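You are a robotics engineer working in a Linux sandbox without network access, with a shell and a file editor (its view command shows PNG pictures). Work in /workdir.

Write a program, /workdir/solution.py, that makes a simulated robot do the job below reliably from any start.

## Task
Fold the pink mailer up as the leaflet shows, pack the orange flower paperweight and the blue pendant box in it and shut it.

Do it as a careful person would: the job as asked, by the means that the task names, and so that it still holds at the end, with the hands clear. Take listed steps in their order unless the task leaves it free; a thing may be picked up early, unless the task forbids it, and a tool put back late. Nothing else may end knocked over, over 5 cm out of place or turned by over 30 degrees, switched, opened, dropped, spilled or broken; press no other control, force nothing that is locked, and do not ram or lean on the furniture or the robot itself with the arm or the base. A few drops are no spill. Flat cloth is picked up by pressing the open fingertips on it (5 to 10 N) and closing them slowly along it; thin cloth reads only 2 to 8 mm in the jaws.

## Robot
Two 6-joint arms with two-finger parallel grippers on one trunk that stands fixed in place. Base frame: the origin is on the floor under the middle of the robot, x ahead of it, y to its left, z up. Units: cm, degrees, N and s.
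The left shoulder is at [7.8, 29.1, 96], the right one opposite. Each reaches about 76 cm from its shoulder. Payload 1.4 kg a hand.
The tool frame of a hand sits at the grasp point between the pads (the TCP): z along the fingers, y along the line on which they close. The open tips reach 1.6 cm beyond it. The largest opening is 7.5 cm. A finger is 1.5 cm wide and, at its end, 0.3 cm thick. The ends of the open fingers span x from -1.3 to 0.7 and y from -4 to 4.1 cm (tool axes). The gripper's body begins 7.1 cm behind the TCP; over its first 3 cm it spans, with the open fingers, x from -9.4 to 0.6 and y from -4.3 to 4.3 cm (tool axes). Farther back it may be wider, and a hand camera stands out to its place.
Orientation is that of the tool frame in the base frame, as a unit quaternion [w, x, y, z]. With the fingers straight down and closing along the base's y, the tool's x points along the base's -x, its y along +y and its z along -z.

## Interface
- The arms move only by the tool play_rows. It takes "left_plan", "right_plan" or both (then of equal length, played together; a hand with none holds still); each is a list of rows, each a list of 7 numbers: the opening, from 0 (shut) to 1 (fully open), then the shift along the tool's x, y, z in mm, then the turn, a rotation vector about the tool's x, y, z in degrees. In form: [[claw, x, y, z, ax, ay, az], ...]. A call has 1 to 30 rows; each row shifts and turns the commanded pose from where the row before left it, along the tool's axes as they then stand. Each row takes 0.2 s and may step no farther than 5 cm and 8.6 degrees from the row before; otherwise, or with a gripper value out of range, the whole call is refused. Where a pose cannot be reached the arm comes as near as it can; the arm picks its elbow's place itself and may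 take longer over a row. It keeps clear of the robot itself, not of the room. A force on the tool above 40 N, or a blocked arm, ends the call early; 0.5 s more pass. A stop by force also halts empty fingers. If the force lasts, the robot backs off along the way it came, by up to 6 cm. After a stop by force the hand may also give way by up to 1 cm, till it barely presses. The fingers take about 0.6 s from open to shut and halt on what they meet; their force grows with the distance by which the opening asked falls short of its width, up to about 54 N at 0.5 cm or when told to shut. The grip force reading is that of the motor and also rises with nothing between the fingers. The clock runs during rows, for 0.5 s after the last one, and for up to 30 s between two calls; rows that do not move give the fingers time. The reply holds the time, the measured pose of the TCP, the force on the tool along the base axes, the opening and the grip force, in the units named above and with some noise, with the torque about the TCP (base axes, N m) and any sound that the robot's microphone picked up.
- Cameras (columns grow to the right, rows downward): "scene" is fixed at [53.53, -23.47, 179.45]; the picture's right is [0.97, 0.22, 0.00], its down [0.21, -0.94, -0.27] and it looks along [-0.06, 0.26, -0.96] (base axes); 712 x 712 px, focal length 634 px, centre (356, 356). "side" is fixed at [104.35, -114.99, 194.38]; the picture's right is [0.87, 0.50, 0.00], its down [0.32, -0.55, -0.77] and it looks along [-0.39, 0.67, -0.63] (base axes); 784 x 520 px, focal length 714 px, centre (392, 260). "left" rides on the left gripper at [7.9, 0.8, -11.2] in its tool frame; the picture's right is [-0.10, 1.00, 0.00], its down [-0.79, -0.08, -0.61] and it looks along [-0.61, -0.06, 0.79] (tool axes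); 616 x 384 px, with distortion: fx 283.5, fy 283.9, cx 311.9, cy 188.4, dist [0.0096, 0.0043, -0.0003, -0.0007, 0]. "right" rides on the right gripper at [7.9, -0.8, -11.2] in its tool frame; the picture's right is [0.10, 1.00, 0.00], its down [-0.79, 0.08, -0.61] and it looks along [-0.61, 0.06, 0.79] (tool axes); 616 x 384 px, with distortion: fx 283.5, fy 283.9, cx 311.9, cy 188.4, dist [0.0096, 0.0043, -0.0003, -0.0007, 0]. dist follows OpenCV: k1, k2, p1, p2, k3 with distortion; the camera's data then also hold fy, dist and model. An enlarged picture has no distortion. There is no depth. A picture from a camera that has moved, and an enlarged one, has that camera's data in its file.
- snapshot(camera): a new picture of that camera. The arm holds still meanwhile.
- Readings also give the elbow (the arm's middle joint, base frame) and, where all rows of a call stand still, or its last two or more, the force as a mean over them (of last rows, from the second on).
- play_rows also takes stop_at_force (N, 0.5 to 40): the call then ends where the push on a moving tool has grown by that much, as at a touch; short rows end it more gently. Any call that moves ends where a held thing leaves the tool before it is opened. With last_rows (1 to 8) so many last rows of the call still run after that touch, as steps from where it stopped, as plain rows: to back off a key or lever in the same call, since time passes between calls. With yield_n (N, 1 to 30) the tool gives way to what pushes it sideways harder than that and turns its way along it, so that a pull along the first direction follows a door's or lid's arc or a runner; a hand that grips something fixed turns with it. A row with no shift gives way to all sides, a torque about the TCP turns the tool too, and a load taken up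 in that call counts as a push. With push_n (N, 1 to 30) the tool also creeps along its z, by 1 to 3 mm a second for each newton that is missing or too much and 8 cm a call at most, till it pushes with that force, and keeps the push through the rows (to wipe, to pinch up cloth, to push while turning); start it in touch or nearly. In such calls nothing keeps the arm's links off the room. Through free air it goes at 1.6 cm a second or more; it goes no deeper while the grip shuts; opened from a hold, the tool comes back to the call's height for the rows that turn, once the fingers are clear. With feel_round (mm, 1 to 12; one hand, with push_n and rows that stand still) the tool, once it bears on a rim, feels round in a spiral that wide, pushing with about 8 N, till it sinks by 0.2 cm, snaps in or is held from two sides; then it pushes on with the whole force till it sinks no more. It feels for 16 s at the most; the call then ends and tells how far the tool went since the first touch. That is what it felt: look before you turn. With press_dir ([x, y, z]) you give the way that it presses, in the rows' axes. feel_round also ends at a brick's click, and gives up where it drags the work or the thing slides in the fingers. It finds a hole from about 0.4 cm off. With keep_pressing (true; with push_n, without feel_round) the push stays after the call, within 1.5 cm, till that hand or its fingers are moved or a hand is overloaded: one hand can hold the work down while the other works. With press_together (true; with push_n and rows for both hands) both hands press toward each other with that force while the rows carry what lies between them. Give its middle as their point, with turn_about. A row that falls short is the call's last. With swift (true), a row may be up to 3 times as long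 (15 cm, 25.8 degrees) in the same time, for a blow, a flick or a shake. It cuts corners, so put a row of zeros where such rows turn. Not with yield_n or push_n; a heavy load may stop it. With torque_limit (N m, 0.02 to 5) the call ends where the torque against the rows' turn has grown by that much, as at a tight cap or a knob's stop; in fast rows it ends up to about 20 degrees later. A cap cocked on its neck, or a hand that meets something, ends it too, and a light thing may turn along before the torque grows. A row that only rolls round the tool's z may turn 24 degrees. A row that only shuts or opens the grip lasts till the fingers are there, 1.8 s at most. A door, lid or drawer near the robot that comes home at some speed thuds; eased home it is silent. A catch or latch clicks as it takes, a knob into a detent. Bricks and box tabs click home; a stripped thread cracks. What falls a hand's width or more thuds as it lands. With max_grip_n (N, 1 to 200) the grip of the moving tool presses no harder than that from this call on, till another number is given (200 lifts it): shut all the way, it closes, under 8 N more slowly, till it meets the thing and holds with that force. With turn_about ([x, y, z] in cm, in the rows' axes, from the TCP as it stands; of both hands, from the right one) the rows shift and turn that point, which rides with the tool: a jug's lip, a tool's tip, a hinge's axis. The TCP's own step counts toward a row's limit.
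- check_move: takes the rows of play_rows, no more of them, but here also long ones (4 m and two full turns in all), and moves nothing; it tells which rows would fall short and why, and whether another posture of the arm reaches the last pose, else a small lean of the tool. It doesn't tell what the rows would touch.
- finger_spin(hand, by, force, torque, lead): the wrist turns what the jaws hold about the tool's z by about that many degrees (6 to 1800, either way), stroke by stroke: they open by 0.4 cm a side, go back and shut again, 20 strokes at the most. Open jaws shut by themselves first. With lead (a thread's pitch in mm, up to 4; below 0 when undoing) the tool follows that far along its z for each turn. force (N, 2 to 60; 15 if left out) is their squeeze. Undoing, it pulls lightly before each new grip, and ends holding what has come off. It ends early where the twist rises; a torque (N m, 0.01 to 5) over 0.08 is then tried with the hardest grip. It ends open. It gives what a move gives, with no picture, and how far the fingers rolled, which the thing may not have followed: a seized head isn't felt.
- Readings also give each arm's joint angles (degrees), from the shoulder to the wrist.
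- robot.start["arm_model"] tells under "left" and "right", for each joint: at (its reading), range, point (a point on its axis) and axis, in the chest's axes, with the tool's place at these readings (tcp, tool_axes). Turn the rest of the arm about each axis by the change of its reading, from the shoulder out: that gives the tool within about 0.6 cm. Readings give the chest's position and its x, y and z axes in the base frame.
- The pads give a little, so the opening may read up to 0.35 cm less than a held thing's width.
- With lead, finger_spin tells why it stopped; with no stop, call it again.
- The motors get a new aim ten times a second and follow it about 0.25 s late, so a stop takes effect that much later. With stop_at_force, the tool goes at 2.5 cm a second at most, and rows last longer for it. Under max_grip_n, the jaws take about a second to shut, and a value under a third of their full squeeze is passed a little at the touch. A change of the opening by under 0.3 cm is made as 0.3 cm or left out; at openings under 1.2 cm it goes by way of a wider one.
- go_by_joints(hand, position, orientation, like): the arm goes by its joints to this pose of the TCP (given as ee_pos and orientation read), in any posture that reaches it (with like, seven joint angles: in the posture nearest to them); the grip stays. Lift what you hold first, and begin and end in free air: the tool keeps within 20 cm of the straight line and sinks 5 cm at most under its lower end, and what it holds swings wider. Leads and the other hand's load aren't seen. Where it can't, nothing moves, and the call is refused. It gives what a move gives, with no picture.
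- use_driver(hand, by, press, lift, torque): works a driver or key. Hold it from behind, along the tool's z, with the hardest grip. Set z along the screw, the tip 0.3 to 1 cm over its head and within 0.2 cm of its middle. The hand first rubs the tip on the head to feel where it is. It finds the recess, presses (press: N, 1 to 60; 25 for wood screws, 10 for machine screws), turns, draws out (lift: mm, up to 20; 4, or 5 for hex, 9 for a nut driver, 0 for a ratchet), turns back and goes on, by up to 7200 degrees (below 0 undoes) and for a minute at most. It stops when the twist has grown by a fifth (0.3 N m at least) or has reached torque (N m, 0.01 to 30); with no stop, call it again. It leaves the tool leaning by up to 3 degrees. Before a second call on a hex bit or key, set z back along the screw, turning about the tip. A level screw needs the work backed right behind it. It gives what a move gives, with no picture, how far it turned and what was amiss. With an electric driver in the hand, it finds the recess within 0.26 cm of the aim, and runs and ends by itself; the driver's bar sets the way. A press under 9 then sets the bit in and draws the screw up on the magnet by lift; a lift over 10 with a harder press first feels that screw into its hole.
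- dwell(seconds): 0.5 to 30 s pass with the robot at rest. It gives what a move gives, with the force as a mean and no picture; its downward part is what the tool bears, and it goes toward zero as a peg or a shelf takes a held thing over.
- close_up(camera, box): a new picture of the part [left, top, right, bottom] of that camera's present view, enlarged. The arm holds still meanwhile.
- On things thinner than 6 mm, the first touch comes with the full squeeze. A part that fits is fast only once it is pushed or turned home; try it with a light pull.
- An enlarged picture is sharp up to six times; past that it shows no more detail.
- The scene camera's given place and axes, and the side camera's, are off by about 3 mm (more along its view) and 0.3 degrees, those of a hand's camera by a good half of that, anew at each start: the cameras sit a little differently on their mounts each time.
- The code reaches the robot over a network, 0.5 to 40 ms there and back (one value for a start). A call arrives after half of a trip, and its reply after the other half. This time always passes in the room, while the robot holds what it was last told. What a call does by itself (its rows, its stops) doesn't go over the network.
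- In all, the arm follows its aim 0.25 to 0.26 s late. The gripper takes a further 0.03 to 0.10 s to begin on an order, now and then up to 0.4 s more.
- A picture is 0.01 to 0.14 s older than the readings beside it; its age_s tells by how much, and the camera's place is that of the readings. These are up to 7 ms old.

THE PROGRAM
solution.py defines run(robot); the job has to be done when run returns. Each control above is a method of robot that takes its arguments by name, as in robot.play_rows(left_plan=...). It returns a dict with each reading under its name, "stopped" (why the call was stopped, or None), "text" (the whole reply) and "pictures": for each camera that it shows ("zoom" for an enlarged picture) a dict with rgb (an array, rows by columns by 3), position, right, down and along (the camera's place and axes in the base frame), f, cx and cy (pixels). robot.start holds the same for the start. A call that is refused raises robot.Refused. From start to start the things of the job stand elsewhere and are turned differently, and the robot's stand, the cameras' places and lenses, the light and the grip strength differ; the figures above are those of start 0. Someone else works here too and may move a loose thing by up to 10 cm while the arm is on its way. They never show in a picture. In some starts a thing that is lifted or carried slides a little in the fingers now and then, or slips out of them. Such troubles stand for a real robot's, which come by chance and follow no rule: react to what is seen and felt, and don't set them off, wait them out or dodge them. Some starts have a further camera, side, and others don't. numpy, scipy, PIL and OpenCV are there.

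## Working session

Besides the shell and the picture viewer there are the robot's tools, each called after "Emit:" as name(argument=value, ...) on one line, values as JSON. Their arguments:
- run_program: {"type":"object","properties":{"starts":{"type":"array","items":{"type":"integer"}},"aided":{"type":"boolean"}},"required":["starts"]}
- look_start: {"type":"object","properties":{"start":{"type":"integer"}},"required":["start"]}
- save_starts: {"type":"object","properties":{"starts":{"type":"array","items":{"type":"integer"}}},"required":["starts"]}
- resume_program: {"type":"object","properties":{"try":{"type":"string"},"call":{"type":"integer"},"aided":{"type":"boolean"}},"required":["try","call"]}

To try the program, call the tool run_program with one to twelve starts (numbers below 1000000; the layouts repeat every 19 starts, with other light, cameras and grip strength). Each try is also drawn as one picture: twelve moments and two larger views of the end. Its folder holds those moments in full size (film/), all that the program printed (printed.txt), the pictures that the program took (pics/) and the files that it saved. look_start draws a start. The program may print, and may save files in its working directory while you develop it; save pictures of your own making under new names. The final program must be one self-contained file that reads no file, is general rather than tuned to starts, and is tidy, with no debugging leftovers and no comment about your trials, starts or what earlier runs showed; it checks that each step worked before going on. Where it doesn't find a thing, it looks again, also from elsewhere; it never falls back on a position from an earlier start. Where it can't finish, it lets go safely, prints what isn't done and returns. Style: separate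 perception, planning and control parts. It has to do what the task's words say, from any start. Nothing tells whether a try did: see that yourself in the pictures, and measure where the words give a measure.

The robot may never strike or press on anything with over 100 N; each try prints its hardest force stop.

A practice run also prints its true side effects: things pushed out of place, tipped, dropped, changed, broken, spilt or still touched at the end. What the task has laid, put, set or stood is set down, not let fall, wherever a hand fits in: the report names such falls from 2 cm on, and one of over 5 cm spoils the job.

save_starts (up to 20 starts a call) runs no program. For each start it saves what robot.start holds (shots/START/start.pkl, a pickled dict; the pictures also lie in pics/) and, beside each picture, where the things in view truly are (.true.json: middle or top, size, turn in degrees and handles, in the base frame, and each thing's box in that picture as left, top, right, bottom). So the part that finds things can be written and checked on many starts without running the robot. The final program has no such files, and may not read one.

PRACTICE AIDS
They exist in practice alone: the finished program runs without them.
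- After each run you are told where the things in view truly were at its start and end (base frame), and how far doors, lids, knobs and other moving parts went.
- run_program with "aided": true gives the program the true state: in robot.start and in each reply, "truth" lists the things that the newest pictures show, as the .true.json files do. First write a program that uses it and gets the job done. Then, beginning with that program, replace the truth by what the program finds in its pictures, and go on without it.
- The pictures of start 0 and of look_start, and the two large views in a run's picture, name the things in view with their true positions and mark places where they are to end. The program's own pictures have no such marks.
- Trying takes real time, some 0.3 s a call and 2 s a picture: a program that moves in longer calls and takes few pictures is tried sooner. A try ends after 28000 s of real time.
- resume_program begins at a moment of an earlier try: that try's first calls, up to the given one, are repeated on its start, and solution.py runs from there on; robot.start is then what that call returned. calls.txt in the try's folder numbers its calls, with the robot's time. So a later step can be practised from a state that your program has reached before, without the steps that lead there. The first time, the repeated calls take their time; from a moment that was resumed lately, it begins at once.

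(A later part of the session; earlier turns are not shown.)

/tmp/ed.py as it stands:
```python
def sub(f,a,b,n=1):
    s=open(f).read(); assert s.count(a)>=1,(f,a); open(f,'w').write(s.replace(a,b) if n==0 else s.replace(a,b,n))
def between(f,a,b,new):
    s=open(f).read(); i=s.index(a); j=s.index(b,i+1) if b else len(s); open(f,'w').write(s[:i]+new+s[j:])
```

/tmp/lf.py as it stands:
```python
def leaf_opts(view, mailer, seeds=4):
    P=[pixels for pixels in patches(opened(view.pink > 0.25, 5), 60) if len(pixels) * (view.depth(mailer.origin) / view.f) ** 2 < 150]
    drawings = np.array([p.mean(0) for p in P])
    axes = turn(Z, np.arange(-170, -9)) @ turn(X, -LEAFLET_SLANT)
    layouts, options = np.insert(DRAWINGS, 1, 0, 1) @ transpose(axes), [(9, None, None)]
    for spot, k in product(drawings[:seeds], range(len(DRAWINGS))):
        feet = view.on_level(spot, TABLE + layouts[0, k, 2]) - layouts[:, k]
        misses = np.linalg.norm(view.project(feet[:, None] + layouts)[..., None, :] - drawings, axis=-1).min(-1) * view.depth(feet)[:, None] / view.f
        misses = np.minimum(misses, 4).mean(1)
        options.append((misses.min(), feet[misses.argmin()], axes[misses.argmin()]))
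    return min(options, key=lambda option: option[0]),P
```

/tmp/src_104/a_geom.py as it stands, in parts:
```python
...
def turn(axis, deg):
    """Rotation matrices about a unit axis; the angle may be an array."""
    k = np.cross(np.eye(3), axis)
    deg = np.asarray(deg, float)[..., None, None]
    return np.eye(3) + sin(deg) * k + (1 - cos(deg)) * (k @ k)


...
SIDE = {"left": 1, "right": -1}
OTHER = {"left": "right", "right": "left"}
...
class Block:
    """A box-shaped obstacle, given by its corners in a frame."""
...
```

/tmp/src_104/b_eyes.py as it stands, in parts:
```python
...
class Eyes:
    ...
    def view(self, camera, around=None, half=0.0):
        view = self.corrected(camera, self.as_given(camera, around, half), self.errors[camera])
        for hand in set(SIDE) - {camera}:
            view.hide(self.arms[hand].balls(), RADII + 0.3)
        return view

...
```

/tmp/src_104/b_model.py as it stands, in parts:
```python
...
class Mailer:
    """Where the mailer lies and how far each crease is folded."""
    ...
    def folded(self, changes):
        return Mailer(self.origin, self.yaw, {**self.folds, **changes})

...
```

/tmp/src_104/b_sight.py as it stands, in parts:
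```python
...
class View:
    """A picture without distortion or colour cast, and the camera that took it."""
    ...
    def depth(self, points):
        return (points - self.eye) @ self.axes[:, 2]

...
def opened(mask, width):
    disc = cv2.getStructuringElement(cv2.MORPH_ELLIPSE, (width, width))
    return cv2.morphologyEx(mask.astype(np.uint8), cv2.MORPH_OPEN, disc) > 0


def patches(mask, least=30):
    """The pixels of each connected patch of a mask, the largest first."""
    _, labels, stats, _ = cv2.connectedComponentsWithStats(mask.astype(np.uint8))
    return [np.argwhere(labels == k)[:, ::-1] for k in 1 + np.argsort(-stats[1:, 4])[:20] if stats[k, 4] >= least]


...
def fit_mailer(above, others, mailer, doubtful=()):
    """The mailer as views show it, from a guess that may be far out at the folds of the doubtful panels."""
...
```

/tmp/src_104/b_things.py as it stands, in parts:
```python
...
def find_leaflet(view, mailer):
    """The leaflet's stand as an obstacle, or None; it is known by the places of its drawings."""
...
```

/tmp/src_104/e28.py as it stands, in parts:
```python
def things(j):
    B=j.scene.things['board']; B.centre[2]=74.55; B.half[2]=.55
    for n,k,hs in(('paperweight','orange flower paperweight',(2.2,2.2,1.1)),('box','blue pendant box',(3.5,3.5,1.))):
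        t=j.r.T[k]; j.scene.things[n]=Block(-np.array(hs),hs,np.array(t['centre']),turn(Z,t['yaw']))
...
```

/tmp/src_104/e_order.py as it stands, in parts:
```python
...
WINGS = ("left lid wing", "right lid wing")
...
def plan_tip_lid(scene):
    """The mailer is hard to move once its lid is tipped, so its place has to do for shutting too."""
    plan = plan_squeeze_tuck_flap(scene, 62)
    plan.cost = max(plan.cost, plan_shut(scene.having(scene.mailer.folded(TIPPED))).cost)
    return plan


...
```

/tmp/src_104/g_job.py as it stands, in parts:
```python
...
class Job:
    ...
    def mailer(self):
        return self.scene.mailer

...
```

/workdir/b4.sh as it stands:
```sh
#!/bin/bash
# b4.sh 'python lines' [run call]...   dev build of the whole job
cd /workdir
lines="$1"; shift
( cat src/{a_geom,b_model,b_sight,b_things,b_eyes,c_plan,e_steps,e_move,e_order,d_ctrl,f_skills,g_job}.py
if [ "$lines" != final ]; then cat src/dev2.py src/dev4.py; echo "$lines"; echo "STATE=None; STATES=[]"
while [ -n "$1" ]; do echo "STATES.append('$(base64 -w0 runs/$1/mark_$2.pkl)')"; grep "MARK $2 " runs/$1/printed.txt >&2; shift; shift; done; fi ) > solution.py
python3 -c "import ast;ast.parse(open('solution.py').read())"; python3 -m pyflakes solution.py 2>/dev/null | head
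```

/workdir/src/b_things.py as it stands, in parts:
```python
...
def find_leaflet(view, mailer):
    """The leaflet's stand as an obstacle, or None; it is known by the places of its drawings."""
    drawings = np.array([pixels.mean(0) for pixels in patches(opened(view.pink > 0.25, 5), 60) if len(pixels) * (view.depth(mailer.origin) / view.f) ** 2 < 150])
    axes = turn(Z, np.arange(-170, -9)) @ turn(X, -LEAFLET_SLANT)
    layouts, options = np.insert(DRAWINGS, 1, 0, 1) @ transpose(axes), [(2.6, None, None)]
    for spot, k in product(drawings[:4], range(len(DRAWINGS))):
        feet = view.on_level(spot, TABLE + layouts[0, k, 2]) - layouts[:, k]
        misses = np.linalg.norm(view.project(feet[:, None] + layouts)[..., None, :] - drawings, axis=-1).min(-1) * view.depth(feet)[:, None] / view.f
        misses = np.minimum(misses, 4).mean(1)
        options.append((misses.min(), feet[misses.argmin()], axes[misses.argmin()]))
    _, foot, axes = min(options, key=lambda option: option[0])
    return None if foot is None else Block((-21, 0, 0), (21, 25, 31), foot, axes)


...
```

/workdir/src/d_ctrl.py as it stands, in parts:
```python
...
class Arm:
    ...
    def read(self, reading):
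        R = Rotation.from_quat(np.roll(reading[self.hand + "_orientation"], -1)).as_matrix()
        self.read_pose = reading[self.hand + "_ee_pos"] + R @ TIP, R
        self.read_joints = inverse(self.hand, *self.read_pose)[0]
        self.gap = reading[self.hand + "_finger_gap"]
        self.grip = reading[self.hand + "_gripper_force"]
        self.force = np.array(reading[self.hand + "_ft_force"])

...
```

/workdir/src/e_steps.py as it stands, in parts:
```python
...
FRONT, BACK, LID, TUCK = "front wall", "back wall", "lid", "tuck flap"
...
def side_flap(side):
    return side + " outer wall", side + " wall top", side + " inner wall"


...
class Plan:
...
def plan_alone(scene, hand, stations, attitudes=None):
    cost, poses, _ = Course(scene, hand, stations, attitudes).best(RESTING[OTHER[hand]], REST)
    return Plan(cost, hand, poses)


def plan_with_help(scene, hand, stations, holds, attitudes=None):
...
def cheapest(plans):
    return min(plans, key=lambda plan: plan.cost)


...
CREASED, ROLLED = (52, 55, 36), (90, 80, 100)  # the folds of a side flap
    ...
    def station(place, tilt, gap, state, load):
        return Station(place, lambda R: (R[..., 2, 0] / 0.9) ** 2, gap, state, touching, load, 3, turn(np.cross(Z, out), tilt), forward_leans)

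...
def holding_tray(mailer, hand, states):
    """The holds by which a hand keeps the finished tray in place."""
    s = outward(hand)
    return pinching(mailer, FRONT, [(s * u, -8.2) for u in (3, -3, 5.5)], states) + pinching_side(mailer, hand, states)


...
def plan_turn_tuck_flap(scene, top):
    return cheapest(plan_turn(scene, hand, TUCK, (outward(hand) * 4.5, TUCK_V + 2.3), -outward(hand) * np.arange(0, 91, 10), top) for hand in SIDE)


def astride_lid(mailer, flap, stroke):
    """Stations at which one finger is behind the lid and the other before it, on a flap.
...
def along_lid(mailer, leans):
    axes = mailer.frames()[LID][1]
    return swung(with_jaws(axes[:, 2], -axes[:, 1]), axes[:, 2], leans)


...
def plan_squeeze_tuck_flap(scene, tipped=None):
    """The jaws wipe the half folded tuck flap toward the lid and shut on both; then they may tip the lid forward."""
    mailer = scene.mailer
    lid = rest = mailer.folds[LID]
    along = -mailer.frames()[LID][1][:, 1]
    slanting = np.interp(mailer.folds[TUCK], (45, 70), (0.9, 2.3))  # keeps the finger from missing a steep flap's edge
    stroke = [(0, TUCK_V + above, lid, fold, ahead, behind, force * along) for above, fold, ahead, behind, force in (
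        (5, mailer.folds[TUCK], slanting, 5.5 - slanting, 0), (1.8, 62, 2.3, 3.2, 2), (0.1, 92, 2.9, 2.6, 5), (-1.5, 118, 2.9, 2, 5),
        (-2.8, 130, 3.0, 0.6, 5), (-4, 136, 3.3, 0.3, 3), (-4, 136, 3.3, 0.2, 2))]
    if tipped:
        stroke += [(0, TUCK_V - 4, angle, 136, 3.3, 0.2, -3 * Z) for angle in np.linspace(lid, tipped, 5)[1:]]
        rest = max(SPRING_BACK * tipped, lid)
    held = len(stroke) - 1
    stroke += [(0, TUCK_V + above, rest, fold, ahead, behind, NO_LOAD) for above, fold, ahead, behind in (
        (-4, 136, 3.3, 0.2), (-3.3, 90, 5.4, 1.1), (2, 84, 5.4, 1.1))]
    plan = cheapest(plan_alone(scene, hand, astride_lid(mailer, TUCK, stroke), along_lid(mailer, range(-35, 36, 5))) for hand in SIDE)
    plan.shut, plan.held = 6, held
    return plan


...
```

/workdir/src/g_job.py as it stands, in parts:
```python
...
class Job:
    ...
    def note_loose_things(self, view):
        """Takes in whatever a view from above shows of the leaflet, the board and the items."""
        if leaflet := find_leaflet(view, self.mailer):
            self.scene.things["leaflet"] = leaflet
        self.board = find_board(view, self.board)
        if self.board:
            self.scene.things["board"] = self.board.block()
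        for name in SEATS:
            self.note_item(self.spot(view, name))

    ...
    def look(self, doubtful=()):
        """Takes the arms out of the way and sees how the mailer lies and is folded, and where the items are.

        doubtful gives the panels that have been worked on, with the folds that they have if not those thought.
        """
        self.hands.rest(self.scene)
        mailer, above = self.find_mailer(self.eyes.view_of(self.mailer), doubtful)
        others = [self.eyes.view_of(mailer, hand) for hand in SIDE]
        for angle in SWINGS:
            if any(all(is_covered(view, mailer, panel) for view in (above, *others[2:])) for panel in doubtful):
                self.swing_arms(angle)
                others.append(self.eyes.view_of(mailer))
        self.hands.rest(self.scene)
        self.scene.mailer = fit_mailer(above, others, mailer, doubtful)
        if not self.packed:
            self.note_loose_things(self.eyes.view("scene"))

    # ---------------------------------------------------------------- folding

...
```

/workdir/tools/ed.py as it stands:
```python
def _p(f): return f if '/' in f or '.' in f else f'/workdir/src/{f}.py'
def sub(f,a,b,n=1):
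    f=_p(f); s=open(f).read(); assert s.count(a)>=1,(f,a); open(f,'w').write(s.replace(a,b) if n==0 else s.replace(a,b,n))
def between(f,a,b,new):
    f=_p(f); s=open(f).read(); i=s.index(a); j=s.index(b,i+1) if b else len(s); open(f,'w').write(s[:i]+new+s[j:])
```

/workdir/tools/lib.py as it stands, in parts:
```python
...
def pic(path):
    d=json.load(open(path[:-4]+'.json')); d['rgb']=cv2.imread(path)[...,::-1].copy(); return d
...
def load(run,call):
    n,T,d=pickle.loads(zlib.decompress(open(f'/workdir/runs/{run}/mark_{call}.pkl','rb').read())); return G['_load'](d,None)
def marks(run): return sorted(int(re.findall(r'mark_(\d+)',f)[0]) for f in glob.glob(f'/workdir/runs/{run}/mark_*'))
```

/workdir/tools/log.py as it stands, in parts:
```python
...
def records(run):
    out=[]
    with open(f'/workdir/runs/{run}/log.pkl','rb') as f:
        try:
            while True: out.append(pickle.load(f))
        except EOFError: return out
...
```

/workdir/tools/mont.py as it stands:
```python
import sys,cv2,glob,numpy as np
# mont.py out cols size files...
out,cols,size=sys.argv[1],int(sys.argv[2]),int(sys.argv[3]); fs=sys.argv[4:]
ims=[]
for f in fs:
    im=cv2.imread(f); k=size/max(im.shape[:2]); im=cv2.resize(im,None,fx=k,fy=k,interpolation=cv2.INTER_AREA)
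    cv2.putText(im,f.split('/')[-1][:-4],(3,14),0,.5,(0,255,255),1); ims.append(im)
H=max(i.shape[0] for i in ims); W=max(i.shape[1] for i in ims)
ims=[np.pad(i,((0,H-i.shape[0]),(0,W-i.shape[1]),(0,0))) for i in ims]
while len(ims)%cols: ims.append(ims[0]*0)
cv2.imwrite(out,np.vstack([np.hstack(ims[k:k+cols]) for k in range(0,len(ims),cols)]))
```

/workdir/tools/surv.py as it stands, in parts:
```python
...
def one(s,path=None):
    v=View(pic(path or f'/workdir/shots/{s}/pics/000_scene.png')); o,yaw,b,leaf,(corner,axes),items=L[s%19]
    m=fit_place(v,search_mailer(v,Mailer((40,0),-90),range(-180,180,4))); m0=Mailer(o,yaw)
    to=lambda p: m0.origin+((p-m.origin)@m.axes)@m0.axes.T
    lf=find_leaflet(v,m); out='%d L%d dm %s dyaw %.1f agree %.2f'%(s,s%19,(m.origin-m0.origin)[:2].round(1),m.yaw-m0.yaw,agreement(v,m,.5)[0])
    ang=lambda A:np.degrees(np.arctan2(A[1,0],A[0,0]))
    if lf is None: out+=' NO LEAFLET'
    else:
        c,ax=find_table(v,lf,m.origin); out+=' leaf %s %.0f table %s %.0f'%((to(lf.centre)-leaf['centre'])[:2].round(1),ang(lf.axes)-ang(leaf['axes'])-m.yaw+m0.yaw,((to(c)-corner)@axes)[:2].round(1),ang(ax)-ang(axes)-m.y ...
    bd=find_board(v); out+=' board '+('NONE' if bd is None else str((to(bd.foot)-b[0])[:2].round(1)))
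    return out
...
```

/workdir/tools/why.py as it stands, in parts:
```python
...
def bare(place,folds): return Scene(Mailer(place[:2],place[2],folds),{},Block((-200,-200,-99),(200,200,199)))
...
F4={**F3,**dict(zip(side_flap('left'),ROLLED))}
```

View /workdir/pics/m.png

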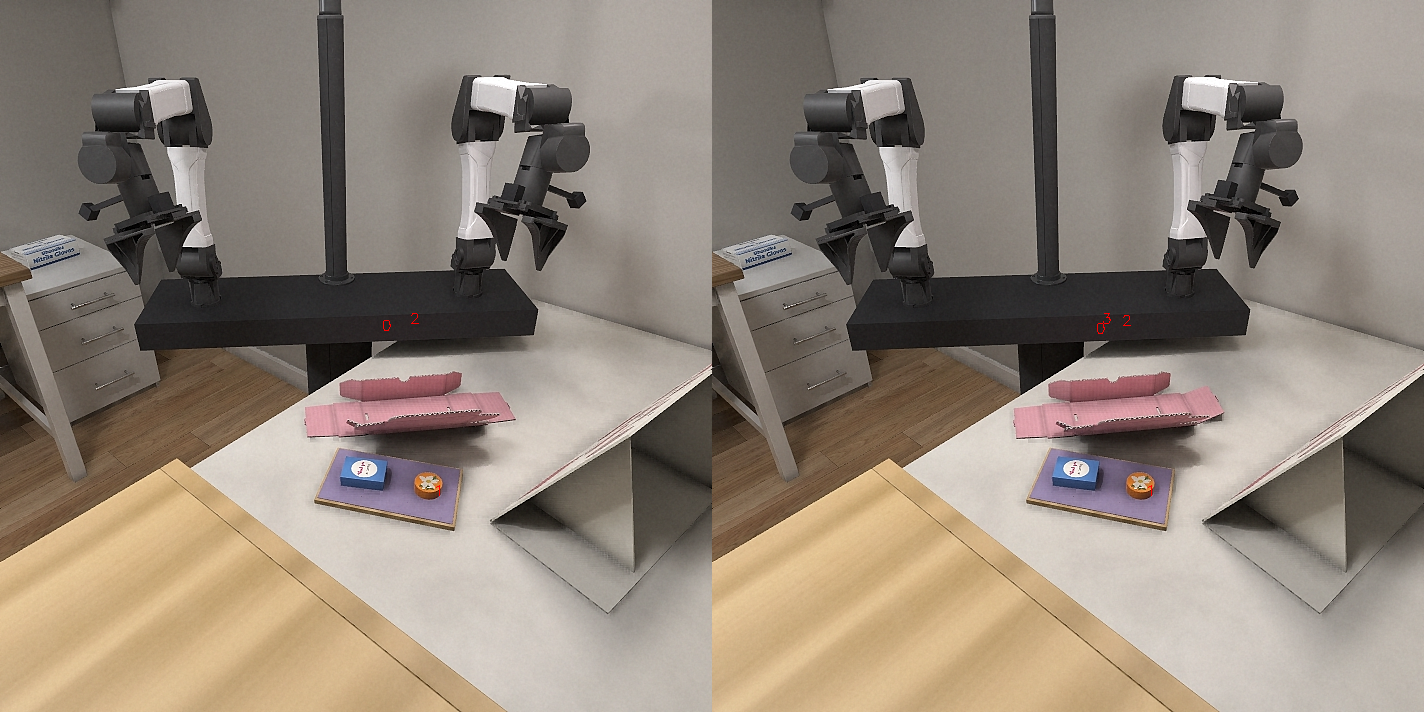

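```bash
cd /workdir && ./py 560 <<'EOF'
from lib import *
import glob
src=open('/tmp/lf.py').read().replace('view.pink > 0.25','(view.pink > 0.25) & (view.bright > 0.3)'); exec(src)
m=Mailer((38,10),-80)
out=[]
for s in range(1000,1040):
    v=View(pic(f'shots/{s}/pics/000_scene.png')); (miss,foot,ax),P=leaf_opts(v,m); out.append((round(float(miss),1),len(P)))
print(sorted(out))
for run in sorted(glob.glob('runs/104_start*')):
    known=load(run[5:],marks(run[5:])[0]).scene.things['leaflet']; res=[]
    for f in sorted(glob.glob(run+'/pics/*_scene.png'))[::2]:
        v=View(pic(f)); (miss,foot,ax),P=leaf_opts(v,m)
        d=99 if foot is None else np.linalg.norm(Block((-21, 0, 0), (21, 25, 31), foot, ax).centre-known.centre)
        res.append((miss,d,len(P)))
    res=np.array(res); good=res[:,1]<3
    print(run[-2:],'true',np.round([res[good,0].min(),res[good,0].max()],1) if good.any() else None,good.sum(),'false min',np.round(res[~good,0].min(),1) if (~good).any() else None,(~good).sum())
EOF
```

```text
[(0.3, 9), (0.4, 9), (0.4, 9), (0.4, 10), (0.5, 9), (0.5, 9), (0.5, 9), (0.5, 10), (0.5, 10), (0.5, 10), (0.5, 10), (0.5, 10), (0.5, 10), (0.5, 10), (0.5, 11), (0.5, 11), (0.6, 9), (0.6, 9), (0.6, 9), (0.6, 9), (0.6, 10), (0.6, 10), (0.6, 10), (0.6, 11), (0.6, 11), (0.6, 11), (0.7, 9), (0.7, 10), (0.7, 10), (0.8, 9), (0.8, 10), (0.9, 9), (0.9, 11), (1.0, 12), (1.1, 9), (1.2, 10), (1.4, 11), (1.5, 8), (1.5, 9), (1.6, 7)]
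88 true [0.6 0.9] 12 false min None 0
89 true [0.3 0.4] 13 false min None 0
90 true None 0 false min 2.9 14
91 true [0.5 2. ] 13 false min None 0
92 true [0.5 1. ] 14 false min None 0
93 true [0.5 0.8] 13 false min None 0
94 true [0.5 0.5] 15 false min None 0
95 true [0.6 1. ] 13 false min None 0
96 true [0.3 0.7] 11 false min None 0
97 true [0.5 1.3] 13 false min None 0
98 true [0.3 0.3] 13 false min None 0
99 true [0.5 0.9] 15 false min None 0
```

```bash
cd /workdir && ./py 100 <<'EOF'
from ed import *
sub('b_things','''    drawings = np.array([pixels.mean(0) for pixels in patches(opened(view.pink > 0.25, 5), 60) if len(pixels) * (view.depth(mailer.origin) / view.f) ** 2 < 150])
''','''    pink = opened((view.pink > 0.25) & (view.bright > 0.3), 5)
    drawings = np.array([pixels.mean(0) for pixels in patches(pink, 60) if len(pixels) * (view.depth(mailer.origin) / view.f) ** 2 < 150])
''')
sub('g_job','''        if leaflet := find_leaflet(view, self.mailer):
            self.scene.things["leaflet"] = leaflet
        self.board''','''        leaflet, known = find_leaflet(view, self.mailer), self.scene.things.get("leaflet")
        if leaflet and known and np.linalg.norm(leaflet.centre - known.centre) < 15:
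            self.scene.things["leaflet"] = leaflet
        self.board''')
sub('g_job','''        self.scene.mailer = fit_mailer(above, others, mailer, doubtful)
''','''        self.scene.mailer = fit_mailer(above, others, mailer, doubtful)
        for side in self.hands.locked:  # its inner folds are better known than they are seen
            if self.mailer.folds[side + " outer wall"] > 80:
                self.scene.mailer = self.mailer.folded(dict(zip(side_flap(side)[1:], ROLLED[1:])))
''')
sub('e_steps','''    plan = cheapest(plan_alone(scene, hand, astride_lid(mailer, TUCK, stroke), along_lid(mailer, range(-35, 36, 5))) for hand in SIDE)
    plan.shut, plan.held = 6, held
''','''    stations, attitudes = astride_lid(mailer, TUCK, stroke), along_lid(mailer, range(-35, 36, 5))
    states = [station.mailer for station in stations[:5:2]]
    plan = cheapest(plan_alone(scene, hand, stations, attitudes) if tipped else
                    plan_with_help(scene, hand, stations, holding_tray(mailer, OTHER[hand], states), attitudes) for hand in SIDE)
    plan.shut, plan.held = 6, held
''')
EOF
./py 500 <<'EOF'
from why import *
F5={**F4,'left lid wing':90,'right lid wing':90}
for place in ((44,12,-80),(42,13,-84),(40,13,-82),(38,12,-80),(42,16,-80),(42,20,-80),(37.4,27,-80),(42,8,-80),(42,12,-72),(42,12,-90),(46,12,-80)):
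    sc=bare(place,F5); p=plan_turn_tuck_flap(sc,90); q=plan_squeeze_tuck_flap(bare(place,{**F5,TUCK:46}))
    f=lambda p:f'{p.hand[0]}{p.cost:.0f} {np.round((p.hold_poses[1].tip-sc.mailer.origin)@sc.mailer.axes,1)[:2] if p.hold else None}'
    print(place,f(p),f(q),round(plan_tip_lid(bare(place,{**F5,TUCK:81})).cost))
EOF
```

```text
(44, 12, -80) r23 [-8.4  1. ] l21 [8.4 1. ] 7
(42, 13, -84) r27 [-3.  -5.1] l22 [8.4 1. ] 6
(40, 13, -82) r28 [-8.5  1. ] l22 [8.5 1. ] 5
(38, 12, -80) r425 None l22 [8.4 1. ] 6
(42, 16, -80) r20 [-3.  -5.2] l22 [8.4 1. ] 6
(42, 20, -80) r17 [-3.  -5.2] l22 [8.4 1. ] 6
(37.4, 27, -80) r16 [-3.  -5.2] l15 [8.4 1. ] 10
(42, 8, -80) r28 [-8.4  1. ] l21 [8.4 1. ] 6
(42, 12, -72) r23 [-5.5 -5.2] l20 [8.4 1. ] 5
(42, 12, -90) r43 [-8.4  1. ] l20 [8.4 1. ] 7
(46, 12, -80) r22 [-8.4  1. ] l19 [8.4 1. ] 8
```

```bash
cd /workdir; ./b4.sh 'UNTIL=0' && python3 tools/off2.py 9 | tail -3; ./b4.sh 'TRACE=("squeeze_flap","shut_lid"); LOOKS=5' 104_start98 713
```

```text
cpu 15.9
MARK 713  stage 8 t 0 real 2470
```

Emit:
resume_program(try="104_start98", call=713, aided=true)

```text
start 98: the program ran to its end; ended at 1494 s after 112 calls; force stops 0; side effects: none; picture: runs/105_start98/film.png
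truly, at the start (base frame, cm): pink mailer middle [41.2, 17.9, 74.1], turned -63.0 degrees; orange flower paperweight middle [43.4, -19.4, 76.2], turned -81.0 degrees; pink mailer inside top [41.6, 18.1, 74.3], turned -63.0 degrees; blue pendant box middle [53.8, -17.8, 76.1], turned -76.0 degrees; pink mailer front wall middle [34.3, 14.3, 74.1], turned to 0.0 degrees (shut 90.0, open 0.0); pink mailer left front ear middle [29.5, 23.9, 74.1], turned to -0.0 degrees (shut 90.0, open 0.0); pink mailer left outer wall middle [35.9, 28.1, 74.1], turned to -0.0 degrees (shut 90.0, open 0.0); pink mailer left wall top middle [34.6, 30.8, 74.1], turned to -0.0 degrees (shut 90.0, open 0.0); pink mailer right front ear middle [39.3, 4.9, 74.1], turned to -0.0 degrees (shut 90.0, open 0.0); pink mailer left inner wall middle [33.2, 33.4, 74.1], turned to -0.0 degrees (shut 90.0, open 0.0); pink mailer right outer wall middle [46.5, 7.7, 74.1], turned to -0.0 degrees (shut 90.0, open 0.0); pink mailer back wall middle [48.1, 21.5, 74.1], turned to -0.0 degrees (shut 90.0, open 0.0); pink mailer left back ear middle [43.1, 30.9, 74.1], turned to 0.0 degrees (shut 90.0, open 0.0); pink mailer right wall top middle [47.8, 5.0, 74.1], turned to -0.0 degrees (shut 90.0, open 0.0); pink mailer right back ear middle [52.9, 11.9, 74.1], turned to 0.0 degrees (shut 90.0, open 0.0); pink mailer right inner wall middle [49.2, 2.4, 74.1], turned to -0.0 degrees (shut 90.0, open 0.0)
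truly, at the end (base frame, cm): pink mailer middle [44.1, 12.1, 74.1], turned -82.0 degrees; orange flower paperweight middle [45.2, 8.5, 75.4], turned -2.0 degrees; pink mailer inside top [44.5, 12.2, 74.3], turned -82.0 degrees; blue pendant box middle [44.2, 14.7, 75.3], turned -80.0 degrees; pink mailer left wall top middle [42.8, 20.5, 79.5], turned to 82.4 degrees (shut 90.0, open 0.0); pink mailer left front ear middle [39.9, 20.1, 76.7], turned to 89.4 degrees (shut 90.0, open 0.0); pink mailer left outer wall middle [42.8, 20.9, 76.8], turned to 89.5 degrees (shut 90.0, open 0.0); pink mailer left lid wing middle [43.0, 19.7, 77.4], turned to 91.4 degrees (shut 90.0, open 0.0); pink mailer left inner wall middle [42.9, 20.2, 77.0], turned to 96.7 degrees (shut 90.0, open 0.0); pink mailer left back ear middle [45.7, 21.0, 76.6], turned to 89.5 degrees (shut 90.0, open 0.0); pink mailer lid middle [44.1, 12.1, 79.3], turned to 90.9 degrees (shut 90.0, open 0.0); pink mailer front wall middle [39.0, 11.3, 76.8], turned to 89.3 degrees (shut 90.0, open 0.0); pink mailer tuck flap middle [39.3, 11.4, 76.8], turned to 88.7 degrees (shut 90.0, open 0.0); pink mailer back wall middle [49.1, 12.9, 76.8], turned to 91.2 degrees (shut 90.0, open 0.0); purple gift board middle [49.3, -18.5, 74.5], turned -81.0 degrees; pink mailer right wall top middle [45.4, 3.7, 79.5], turned to 81.1 degrees (shut 90.0, open 0.0)
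truly, parts that move: pink mailer front wall turns from 90 (shut) to 0 (open) degrees: 0 at the start, 0 to 158.1 on the way, 89.3 at the end; pink mailer left front ear turns from 90 (shut) to 0 (open) degrees: -0 at the start, -69.1 to 155.6 on the way, 89.4 at the end; pink mailer left outer wall turns from 90 (shut) to 0 (open) degrees: -0 at the start, -0.1 to 90.6 on the way, 89.5 at the end; pink mailer left wall top turns from 90 (shut) to 0 (open) degrees: -0 at the start, -0 to 90.2 on the way, 82.4 at the end; pink mailer right front ear turns from 90 (shut) to 0 (open) degrees: -0 at the start, -69.1 to 172 on the way, 89.5 at the end; pink mailer left inner wall turns from 90 (shut) to 0 (open) degrees: -0 at the start, -0 to 109.5 on the way, 96.7 at the end; pink mailer right outer wall turns from 90 (shut) to 0 (open) degrees: -0 at the start, -0.1 to 90.8 on the way, 89.5 at the end; pink mailer back wall turns from 90 (shut) to 0 (open) degrees: -0 at the start, -0.1 to 91.5 on the way, 91.2 at the end
STAGE tuck the lid in
STEP fold in the tuck flap call 713
  plan left 20
   in_place [-0.01  0.01 -0.14] 0.87 165
LOOK [ 43.9   12.39 -79.69] FW=91 BW=92 L=-2 TF=81 RFE=92 RBE=89 ROW=91 RWT=80 RIW=100 RLW=92 LFE=92 LBE=88 LOW=90 LWT=80 LIW=100 LLW=91 cpu 3.5
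TRUE [ 43.9  12.4 -80. ] FW=90 BW=91 L=-1 TF=80 RFE=90 RBE=90 ROW=90 RWT=81 RIW=98 RLW=91 LFE=89 LBE=89 LOW=90 LWT=82 LIW=97 LLW=92 | err [-0.   -0.01  0.31] LIW=3
MARK 753  stage 8 t 0 real 1914
STEP tip the lid call 753
  plan left 11
   in_place [-0.01  0.06 -0.19] 0.80 66
LOOK [ 43.36  11.63 -80.68] FW=91 BW=91 L=29 TF=81 RFE=92 RBE=89 ROW=91 RWT=80 RIW=100 RLW=92 LFE=92 LBE=88 LOW=90 LWT=80 LIW=100 LLW=92 cpu 5.4
TRUE [ 43.4  11.6 -81. ] FW=91 BW=91 L=30 TF=80 RFE=90 RBE=89 ROW=90 RWT=81 RIW=98 RLW=91 LFE=89 LBE=89 LOW=90 LWT=82 LIW=97 LLW=91 | err [-0.04  0.03  0.32] LIW=3
MARK 779  stage 8 t 0 real 1985
STEP shut the lid call 779
  plan left 0
   in_place [-0.    0.01 -0.05] 0.91 115
LOOK [ 44.08  12.13 -81.45] FW=90 BW=92 L=92 TF=84 RFE=92 RBE=89 ROW=91 RWT=80 RIW=100 RLW=74 LFE=92 LBE=88 LOW=90 LWT=80 LIW=100 LLW=67 cpu 6.1
TRUE [ 44.1  12.1 -82. ] FW=89 BW=91 L=91 TF=89 RFE=90 RBE=89 ROW=90 RWT=81 RIW=98 RLW=91 LFE=89 LBE=90 LOW=90 LWT=82 LIW=97 LLW=91 | err [-0.02  0.03  0.55] TF=-5 RLW=-17 LIW=3 LLW=-24
MARK 825  stage 8 t 0 real 2070
```

```bash
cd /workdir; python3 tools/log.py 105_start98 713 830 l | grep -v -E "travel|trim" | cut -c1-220
```

```text
718 take_hold>enter |L -21.5,-10.0,28.2 lag -0.4,0.0,-0.1 ld 0,0,0 f -1,1,3 g 7.50/0 || 0.1,0.0,-0 t0 
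720 pinch>set_jaws |L -21.5,-10.0,28.2 lag -0.3,0.0,-0.2 ld 0,0,0 f -1,0,3 g 7.50/0 || -0.3,0.1,-0 t0 
722 squeeze_flap>take_hold |L -21.5,-10.0,28.2 lag -0.3,0.0,-0.2 ld 0,0,0 f -2,1,3 g 7.50/0 || -0.4,-0.0,-0 t0 
729 squeeze_flap>work |L -0.0,4.1,15.6 lag 0.0,-0.5,-4.1 ld -0,-0,-3 f 5,-2,-19 g 3.61/0 || -0.4,-0.0,-0 t0 L=5 TF=87
731 steer>work |L -0.0,4.2,15.5 lag 0.0,-0.5,-4.1 ld -0,-0,-3 f 4,-2,-18 g 3.61/0 || -0.4,-0.0,-0 t0 
733 steer>work |L -0.0,4.2,15.3 lag 0.0,-0.5,-3.8 ld 2,1,-9 f 8,3,-27 g 3.62/1 || -0.4,-0.0,-0 t0 TF=90
735 steer>work |L 0.1,3.2,9.2 lag -0.1,0.5,2.2 ld 2,1,-9 f 0,-3,-3 g 3.64/2 || -0.4,-0.0,1 t0 L=0 TF=137
737 steer>work |L -0.1,3.3,9.2 lag 0.1,0.3,2.2 ld 1,1,-4 f 0,-1,3 g 3.64/2 || -0.3,-0.0,1 t0 
739 squeeze_flap>work |L -0.0,3.6,9.4 lag 0.0,0.0,2.0 ld -0,-0,-2 f -5,-9,5 g 3.33/4 || -0.4,-0.1,1 t0 L=-3
741 squeeze_flap>wait |L 0.0,3.5,9.5 lag -0.0,0.1,2.0 ld -0,-0,-2 f -4,-9,5 g 3.34/5 || -0.4,-0.1,1 t1 
743 squeeze_flap>work |L 0.2,3.1,17.1 lag -0.2,0.0,0.4 ld 0,0,0 f 0,1,4 g 6.54/0 || -0.4,-0.1,1 t0 TF=80
745 squeeze_flap>let_go |L 0.2,3.0,17.1 lag -0.2,0.1,0.3 ld 0,0,0 f -0,1,4 g 6.54/0 || -0.4,-0.1,1 t0 
747 squeeze_flap>let_go |L 0.2,3.0,17.1 lag -0.2,0.1,0.3 ld 0,0,0 f 1,0,4 g 6.54/0 || -0.4,-0.1,1 t0 
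760 squeeze_flap>work |L -0.1,3.1,10.6 lag 0.1,0.5,0.8 ld 0,-0,-3 f -3,-6,-1 g 3.49/4 || 0.2,-0.7,-0 t0 TF=136
762 steer>work |L -0.1,3.1,10.6 lag 0.1,0.5,0.8 ld 0,-0,-3 f -3,-6,-0 g 3.49/3 || 0.2,-0.7,-0 t0 
764 steer>work |L -0.1,3.2,10.6 lag 0.1,0.4,0.8 ld -0,0,-2 f -2,-3,1 g 3.49/4 || 0.2,-0.5,-0 t0 
766 steer>work |L 0.1,3.5,10.8 lag -0.1,0.1,0.6 ld -0,0,-0 f 1,2,4 g 3.49/4 || 0.4,-0.3,-0 t1 
768 steer>work |L 0.0,3.5,10.9 lag -0.0,0.0,0.5 ld -1,0,1 f -1,-1,3 g 3.49/4 || 0.3,-0.0,1 t1 
770 squeeze_flap>work |L -0.3,-1.3,6.3 lag 0.3,0.3,0.4 ld 0,0,-3 f 0,0,-9 g 3.44/1 || 0.0,-2.1,-1 t1 L=57
772 squeeze_flap>wait |L -0.2,-1.2,6.4 lag 0.2,0.2,0.3 ld 0,0,-3 f -1,-0,-8 g 3.44/1 || 0.0,-2.0,-1 t1 
774 squeeze_flap>work |L 0.5,-4.1,13.7 lag -0.5,-0.0,-0.2 ld 0,0,0 f -1,-2,3 g 6.46/0 || 0.7,-0.6,-1 t0 L=30 TF=80
786 shut_lid |L 0.1,-1.8,11.1 lag -0.1,0.0,-0.1 ld 0,0,0 f -0,-0,-3 g 7.46/0 || 0.0,0.0,-0 t0 
788 steer>work |L 0.3,-3.2,9.3 lag -0.3,-0.3,0.2 ld 0,0,-2 f -5,-7,-3 g 7.47/0 || 0.0,-0.1,-0 t0 L=50
790 steer>work |L 0.2,-3.3,9.3 lag -0.2,-0.2,0.2 ld -0,-0,-1 f -2,-3,0 g 7.47/0 || 0.0,-0.2,-0 t0 
792 steer>work |L 0.1,-3.1,9.6 lag -0.1,0.6,-0.1 ld -0,-0,-1 f 5,8,-1 g 5.50/0 || -0.1,-1.0,1 t0 L=48 TF=88
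794 steer>work |L 0.0,-3.0,9.5 lag -0.0,0.4,-0.0 ld -1,0,-1 f 5,8,-1 g 5.50/1 || -0.1,-1.0,1 t0 TF=90
796 steer>work |L -0.1,-2.4,9.4 lag 0.1,0.4,-0.1 ld -1,1,-3 f 3,8,-3 g 4.25/1 || -0.2,-0.8,1 t0 TF=109
798 steer>work |L -0.1,-2.2,9.4 lag 0.1,0.2,-0.0 ld -1,1,-3 f 3,6,-3 g 4.25/1 || -0.2,-0.6,1 t0 
800 steer>work |L -0.1,-1.5,9.2 lag 0.1,-0.1,0.0 ld -1,1,-3 f -3,-1,-5 g 3.33/2 || -0.2,-0.1,1 t0 L=51 TF=128
802 steer>work |L -0.1,-2.1,7.9 lag 0.1,-0.2,0.0 ld -1,1,-4 f -4,-4,-4 g 3.37/5 || -0.3,0.1,-0 t0 L=63
804 steer>work |L -0.1,-2.6,6.2 lag 0.1,-0.2,0.1 ld -0,1,-5 f -4,-4,-4 g 3.76/5 || -0.3,0.1,-0 t0 L=77 TF=116
806 steer>work |L -0.1,-2.8,6.0 lag 0.1,-0.7,0.1 ld -0,0,-4 f 4,4,-4 g 4.56/0 || -0.3,0.1,-0 t0 L=82 TF=97
808 steer>work |L -0.1,-2.9,6.0 lag 0.1,-0.6,0.1 ld -0,-1,-3 f 3,3,-3 g 4.56/0 || -0.3,0.1,-0 t0 
810 steer>work |L -0.1,-3.0,5.4 lag 0.1,-0.5,0.2 ld 0,-1,-4 f 3,3,-3 g 4.56/1 || -0.3,-0.0,-0 t0 FW=89 L=91 TF=88
812 steer>work |L -0.0,-3.2,5.5 lag 0.0,-0.4,0.1 ld 0,-2,-3 f 4,3,-4 g 4.56/1 || -0.3,-0.0,-0 t0 
814 steer>work |L 0.0,-3.3,5.5 lag -0.0,-0.3,0.1 ld 0,-2,-3 f 3,0,-3 g 4.56/1 || -0.3,-0.0,-0 t0 
816 shut_lid>work |L -0.0,-3.2,5.3 lag 0.0,-0.4,0.3 ld 0,0,-18 f -1,0,-20 g 4.54/0 || -0.3,-0.0,-0 t0 
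818 shut_lid>wait |L -0.0,-3.2,5.3 lag 0.0,-0.4,0.3 ld 0,0,-18 f -0,-0,-21 g 4.54/0 || -0.3,-0.0,-0 t0 
820 shut_lid>work |L 0.2,-4.7,9.4 lag -0.2,-0.3,0.2 ld 0,0,0 f 1,1,3 g 7.35/0 || -0.3,0.8,-1 t0 
```

```bash
cd /workdir && ls runs/105_start98/pics | grep png | head -30 | tr '\n' ' '; ./py 60 <<'EOF'
from log import *
from lib import *
for r in records('105_start98'):
    if r['n'] in (727,729,731,733,735): 
        a=r['arms']['left']; A=turn(Z,r['place'][2]); print(r['n'],np.round(A.T@a['R'],2).T.tolist(),np.round(A.T@a['aimR'],2).T.tolist(),r['true'] and (r['true'][0],{k:v for k,v in r['true'][1].items() if k in(LID,TUCK,BACK,*WINGS)}),r['text'])
EOF
```

```text
773_zoom.png 775_zoom.png 777_zoom.png 779_zoom.png 781_zoom.png 783_zoom.png 786_zoom.png 788_zoom.png 790_zoom.png 792_zoom.png 794_zoom.png 796_zoom.png 798_zoom.png 800_zoom.png 802_zoom.png 804_zoom.png 806_zoom.png 808_zoom.png 811_zoom.png 812_zoom.png 813_zoom.png 816_zoom.png 818_zoom.png 820_zoom.png 822_zoom.png 824_zoom.png 826_zoom.png 828_zoom.png 830_zoom.png 832_zoom.png 727 [[-0.87, -0.03, -0.49], [-0.01, 1.0, -0.05], [0.49, -0.04, -0.87]] [[-0.87, -0.01, -0.5], [0.0, 1.0, -0.02], [0.5, -0.02, -0.87]] (array([ 44. ,  12.4, -81. ]), {'back wall': 90.1, 'lid': -1.0, 'tuck flap': 43.9, 'right lid wing': 91.1, 'left lid wing': 91.5}) []
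729 [[-0.86, -0.01, -0.52], [-0.02, 1.0, 0.02], [0.52, 0.03, -0.85]] [[-0.87, -0.01, -0.5], [0.0, 1.0, -0.02], [0.5, -0.02, -0.87]] (array([ 44. ,  12.4, -81. ]), {'back wall': 90.1, 'lid': 5.0, 'tuck flap': 87.4, 'right lid wing': 91.1, 'left lid wing': 91.5}) []
731 [[-0.85, -0.01, -0.52], [-0.02, 1.0, 0.02], [0.52, 0.03, -0.85]] [[-0.87, -0.01, -0.5], [0.0, 1.0, -0.02], [0.5, -0.02, -0.87]] (array([ 44. ,  12.4, -81. ]), {'back wall': 90.1, 'lid': 5.0, 'tuck flap': 87.4, 'right lid wing': 91.1, 'left lid wing': 91.5}) []
733 [[-0.86, -0.01, -0.52], [-0.03, 1.0, 0.02], [0.52, 0.03, -0.86]] [[-0.87, -0.01, -0.5], [0.0, 1.0, -0.02], [0.5, -0.02, -0.87]] (array([ 44. ,  12.4, -81. ]), {'back wall': 90.1, 'lid': 4.3, 'tuck flap': 89.5, 'right lid wing': 91.1, 'left lid wing': 91.5}) []
735 [[-0.88, -0.02, -0.47], [-0.0, 1.0, -0.05], [0.47, -0.04, -0.88]] [[-0.87, -0.01, -0.5], [0.0, 1.0, -0.02], [0.5, -0.02, -0.87]] (array([ 44. ,  12.4, -80. ]), {'back wall': 91.2, 'lid': 0.5, 'tuck flap': 137.1, 'right lid wing': 91.1, 'left lid wing': 91.5}) []
```

```bash
cd /workdir && python3 tools/mont.py pics/m.png 2 640 runs/105_start98/pics/{783,786,788,792}_zoom.png; grep -n -E "^(72[5-9]|73[0-6]) " runs/105_start98/calls.txt | cut -c1-80
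```

```text
725:725 1369.1 s play_rows
726:726 1369.2 s close_up
727:727 1370.3 s play_rows
728:728 1370.3 s close_up
729:729 1375.4 s play_rows
730:730 1375.5 s close_up
731:731 1376.3 s play_rows
732:732 1376.3 s close_up
733:733 1377.3 s play_rows
734:734 1377.4 s close_up
735:735 1378.2 s play_rows
736:736 1378.2 s close_up
```

View /workdir/pics/m.png

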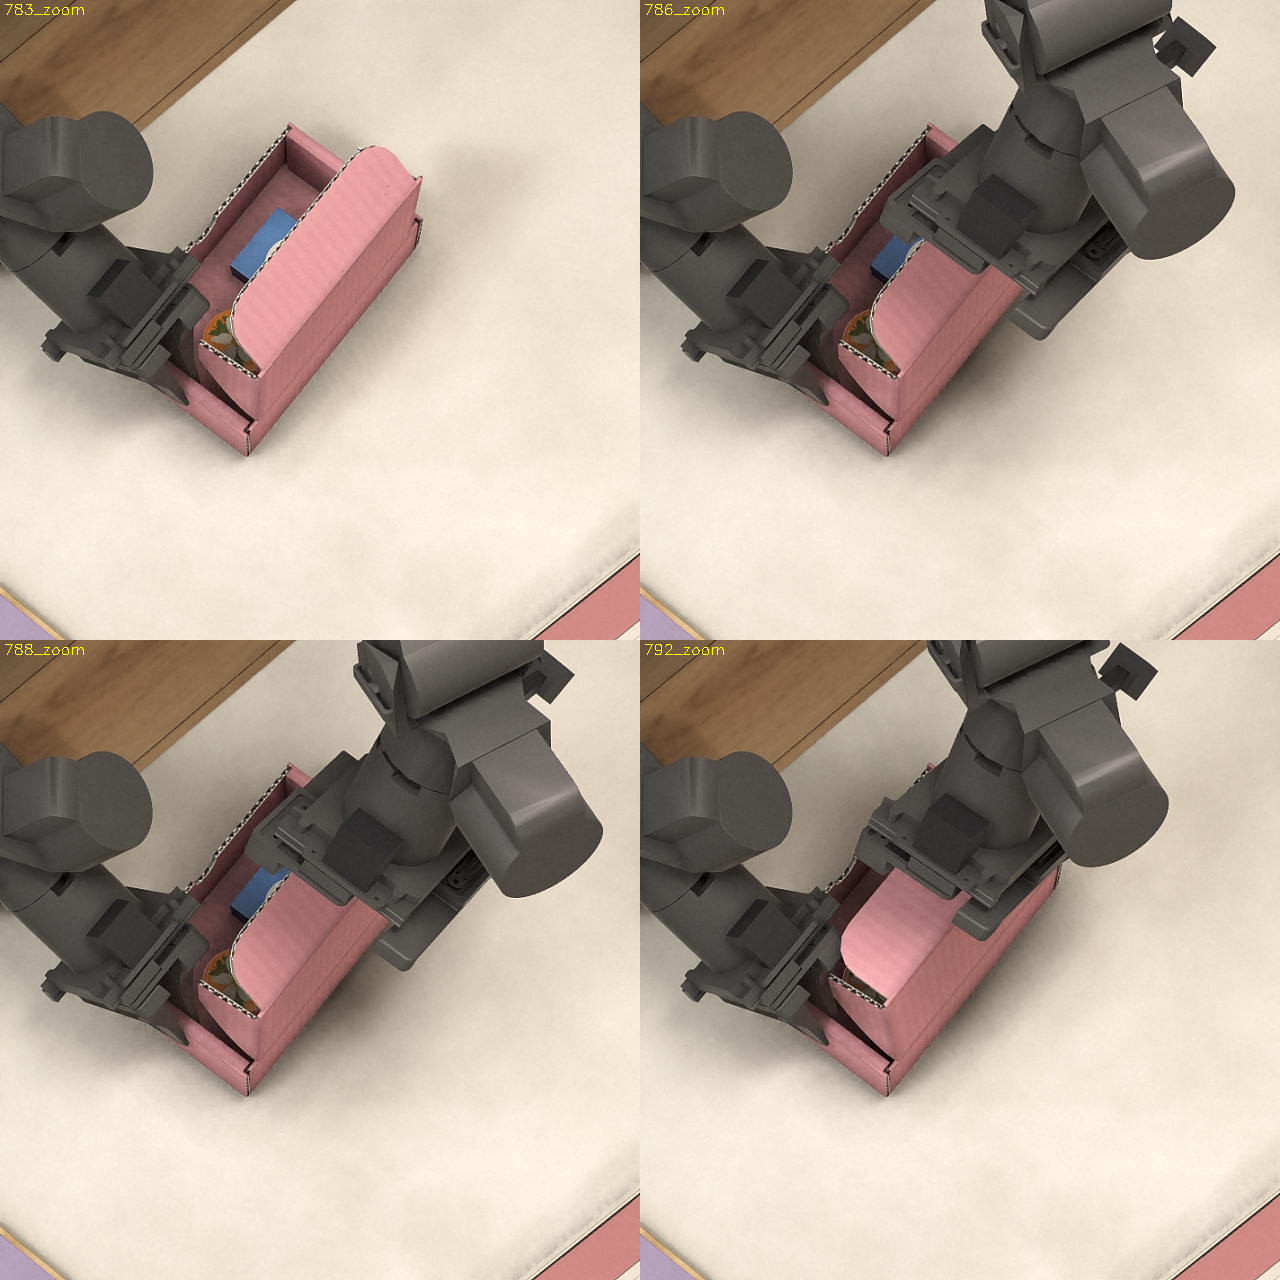

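```bash
cd /workdir && ./py 100 <<'EOF'
from ed import *
sub('e_steps','''    slanting = np.interp(mailer.folds[TUCK], (45, 70), (0.9, 2.3))''','''    slanting = np.interp(mailer.folds[TUCK], (45, 70), (1.1, 2.6))''')
sub('e_steps','''        (5, mailer.folds[TUCK], slanting, 5.5 - slanting, 0), (1.8, 62, 2.3, 3.2, 2), (0.1, 92, 2.9, 2.6, 5), (-1.5, 118, 2.9, 2, 5),''','''        (5, mailer.folds[TUCK], slanting, 5.5 - slanting, 0), (2, 62, 2.6, 2.9, 2), (0.1, 92, 3.2, 2.3, 6), (-1.5, 118, 2.9, 1.7, 6),''')
EOF
./b4.sh 'UNTIL=0' && python3 tools/off2.py 9 | tail -2; cat tools/dry.py | head -60; (time NOPACK=1 python3 tools/dry.py 9 14 2 5) 2>&1 | tail -12
```

```text
cpu 16.7
"""planning-only run: dry.py layouts..."""
import os; os.environ['OMP_NUM_THREADS']=os.environ['OPENBLAS_NUM_THREADS']='1'
import sys; sys.path.insert(0,'/workdir/tools')
from lib import *
import io,contextlib,traceback
L=pickle.load(open('/workdir/pics/layouts.pkl','rb'))
src=open('/workdir/tools/off2.py').read(); exec(src[src.index('from scipy'):src.index('if __name__')])
def scene_of(s):
    o,yaw,b,leaf,(corner,axes),items=L[s]; lb=Block((0,0,0),(1,1,1)); lb.__dict__.update(leaf)
    sc=Scene(Mailer(o,yaw),dict(leaflet=lb,wall=Block((-TABLE_WIDTH-30,-10,0),(-TABLE_WIDTH,80,120),corner,axes),board=Thing('board',*b).block()),Block((-TABLE_WIDTH,0,-99),(0,60,99),corner,axes))
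    its={k:Thing(k,*v) for k,v in items.items()}; sc.things.update({k:v.block() for k,v in its.items()}); return sc,Thing('board',*b),its
class Dry(Job):
    def get_ready(s): s.scene,s.board,s.items=scene_of(s.n); s.eyes.in_place=lambda m:True; s.eyes.slip=lambda m:np.zeros(3); s.hands.rest(s.scene)
    def look(s,doubtful=()):
        s.hands.rest(s.scene)
        if not s.packed:
            for i in s.items.values(): s.note_item(i)
        if any(np.abs(a.aim_joints-REST).max()>1 for a in s.hands.arms.values()): print('   NOT AT REST')
    def locate(s,name,near): return s.items[name]
    def move_mailer(s,goal):
        a=s.mailer; Job.move_mailer(s,goal); print('   moved',a.place,'->',s.mailer.place,'goal',goal)
        for k,i in s.items.items():
            if np.linalg.norm(i.foot-a.origin)<6 and not s.packed: s.note_item(Thing(k,s.mailer.at(*((i.foot-a.origin)@a.axes)),i.yaw+s.mailer.yaw-a.yaw))
    def attempt(s,step,e=False):
        s.name=step.name; Job.attempt(s,step,e)
        if 'edge of the front' in step.name: s.scene.mailer=s.mailer.folded({FRONT:25})
        if 'a back ear' in step.name: s.scene.mailer=s.mailer.folded({k:16*(np.sign((s.last.foot-s.mailer.origin)@s.mailer.way(1,0))==outward(k)) for k in BACK_EARS})
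    def make_room(s,planner,fav,e=False):
        t=time.process_time()
        try: p=Job.make_room(s,planner,fav,e)
        except Stuck: pickle.dump((s.mailer.place,s.mailer.folds),open(f'/tmp/stuck_{s.n}.pkl','wb')); raise KeyError('cannot '+s.name)
        s.last=p; print(' ',getattr(getattr(p,'item',0),'name',s.name),p.hand,round(p.cost),'!!' if p.cost>FAIR else '','cpu %.0f'%(time.process_time()-t)); return p
def one(n):
    out=open(f'/tmp/dry_{n}.txt','w',buffering=1)
    with contextlib.redirect_stdout(out):
        t=time.process_time(); r=Fake(n); job=Dry(r); job.n=n; job.name=''; H=job.hands
        read=Arm.read
        def carry(scene,plan,level):
            above,take,over,put=plan.poses; hand=plan.hand; H.travel(scene,hand,above); H.arms[hand].gap=5; H.travel(plan.others,hand,over.but(gap=0),plan.cargo); H.set_down(hand,put)
            T=put.R@take.R.T@plan.item.axes; job.note_item(Thing(plan.item.name,plan.foot,np.degrees(np.arctan2(T[1,0],T[0,0])))); print('   carried to',plan.foot,'lean',angle_between(-take.R[:,2],Z).round())
        H.carry=carry
        po=H.pull_out
        def pull_out(sc,p): po(sc,p); job.scene.mailer=job.mailer.put(p.end); print('   pulled to',p.end)
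        H.pull_out=pull_out
        fs=H.fold_side
        def fold_side(sc,p): fs(sc,p); H.locked.add(p.hand)
        H.fold_side=fold_side; H.push_along=lambda hand,poses,*a:H.move(hand,poses); H.steer=H.slide_in=lambda hand,poses,*a,**k:H.move(hand,poses) and 0
        for name,stage in job.stages():
            if 'pack' in name and os.environ.get('NOPACK'): job.packed=True; [job.scene.things.pop(k) for k in SEATS]; continue
            try: stage()
            except Stuck as e: print('STUCK',name,e); break
            except KeyError as e: print('CANNOT',name,e); continue
            except Exception: traceback.print_exc(file=out); break
        print('END',n,'cpu %.0f'%(time.process_time()-t))
if __name__=='__main__':
    import multiprocessing as mp
    with mp.Pool(2) as p: p.map(one,[int(a) for a in sys.argv[1:]] or range(19),1)

real	2m6.387s
user	3m22.061s
sys	0m2.095s
```

```bash
cd /workdir && for n in 9 14 2 5; do grep -E "!!|STUCK|CANNOT|Error|END|tuck|lid$|the lid" /tmp/dry_$n.txt | tr '\n' ';'; echo; done; ./b4.sh 'pass'; rm -rf /tmp/src_106; cp -r src /tmp/src_106; free -m | head -2; df -h /workdir | tail -1
```

```text
  bend the tuck flap right 23  cpu 0;  fold in the tuck flap left 22  cpu 0;  tip the lid left 6  cpu 0;  shut the lid left 0  cpu 0;END 9 cpu 23;
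  bend the tuck flap right 26  cpu 0;  fold in the tuck flap left 21  cpu 0;  tip the lid left 5  cpu 0;  shut the lid left 0  cpu 0;END 14 cpu 79;
  bend the tuck flap right 24  cpu 0;  fold in the tuck flap left 21  cpu 0;  tip the lid left 5  cpu 0;  shut the lid left 0  cpu 0;END 2 cpu 29;
  bend the tuck flap right 23  cpu 0;  fold in the tuck flap left 22  cpu 0;  tip the lid left 6  cpu 0;  shut the lid left 0  cpu 0;END 5 cpu 72;
               total        used        free      shared  buff/cache   available
Mem:            3984         395        3539          13         311        3589
/dev/vda        252G   11G   72G  13% /
```

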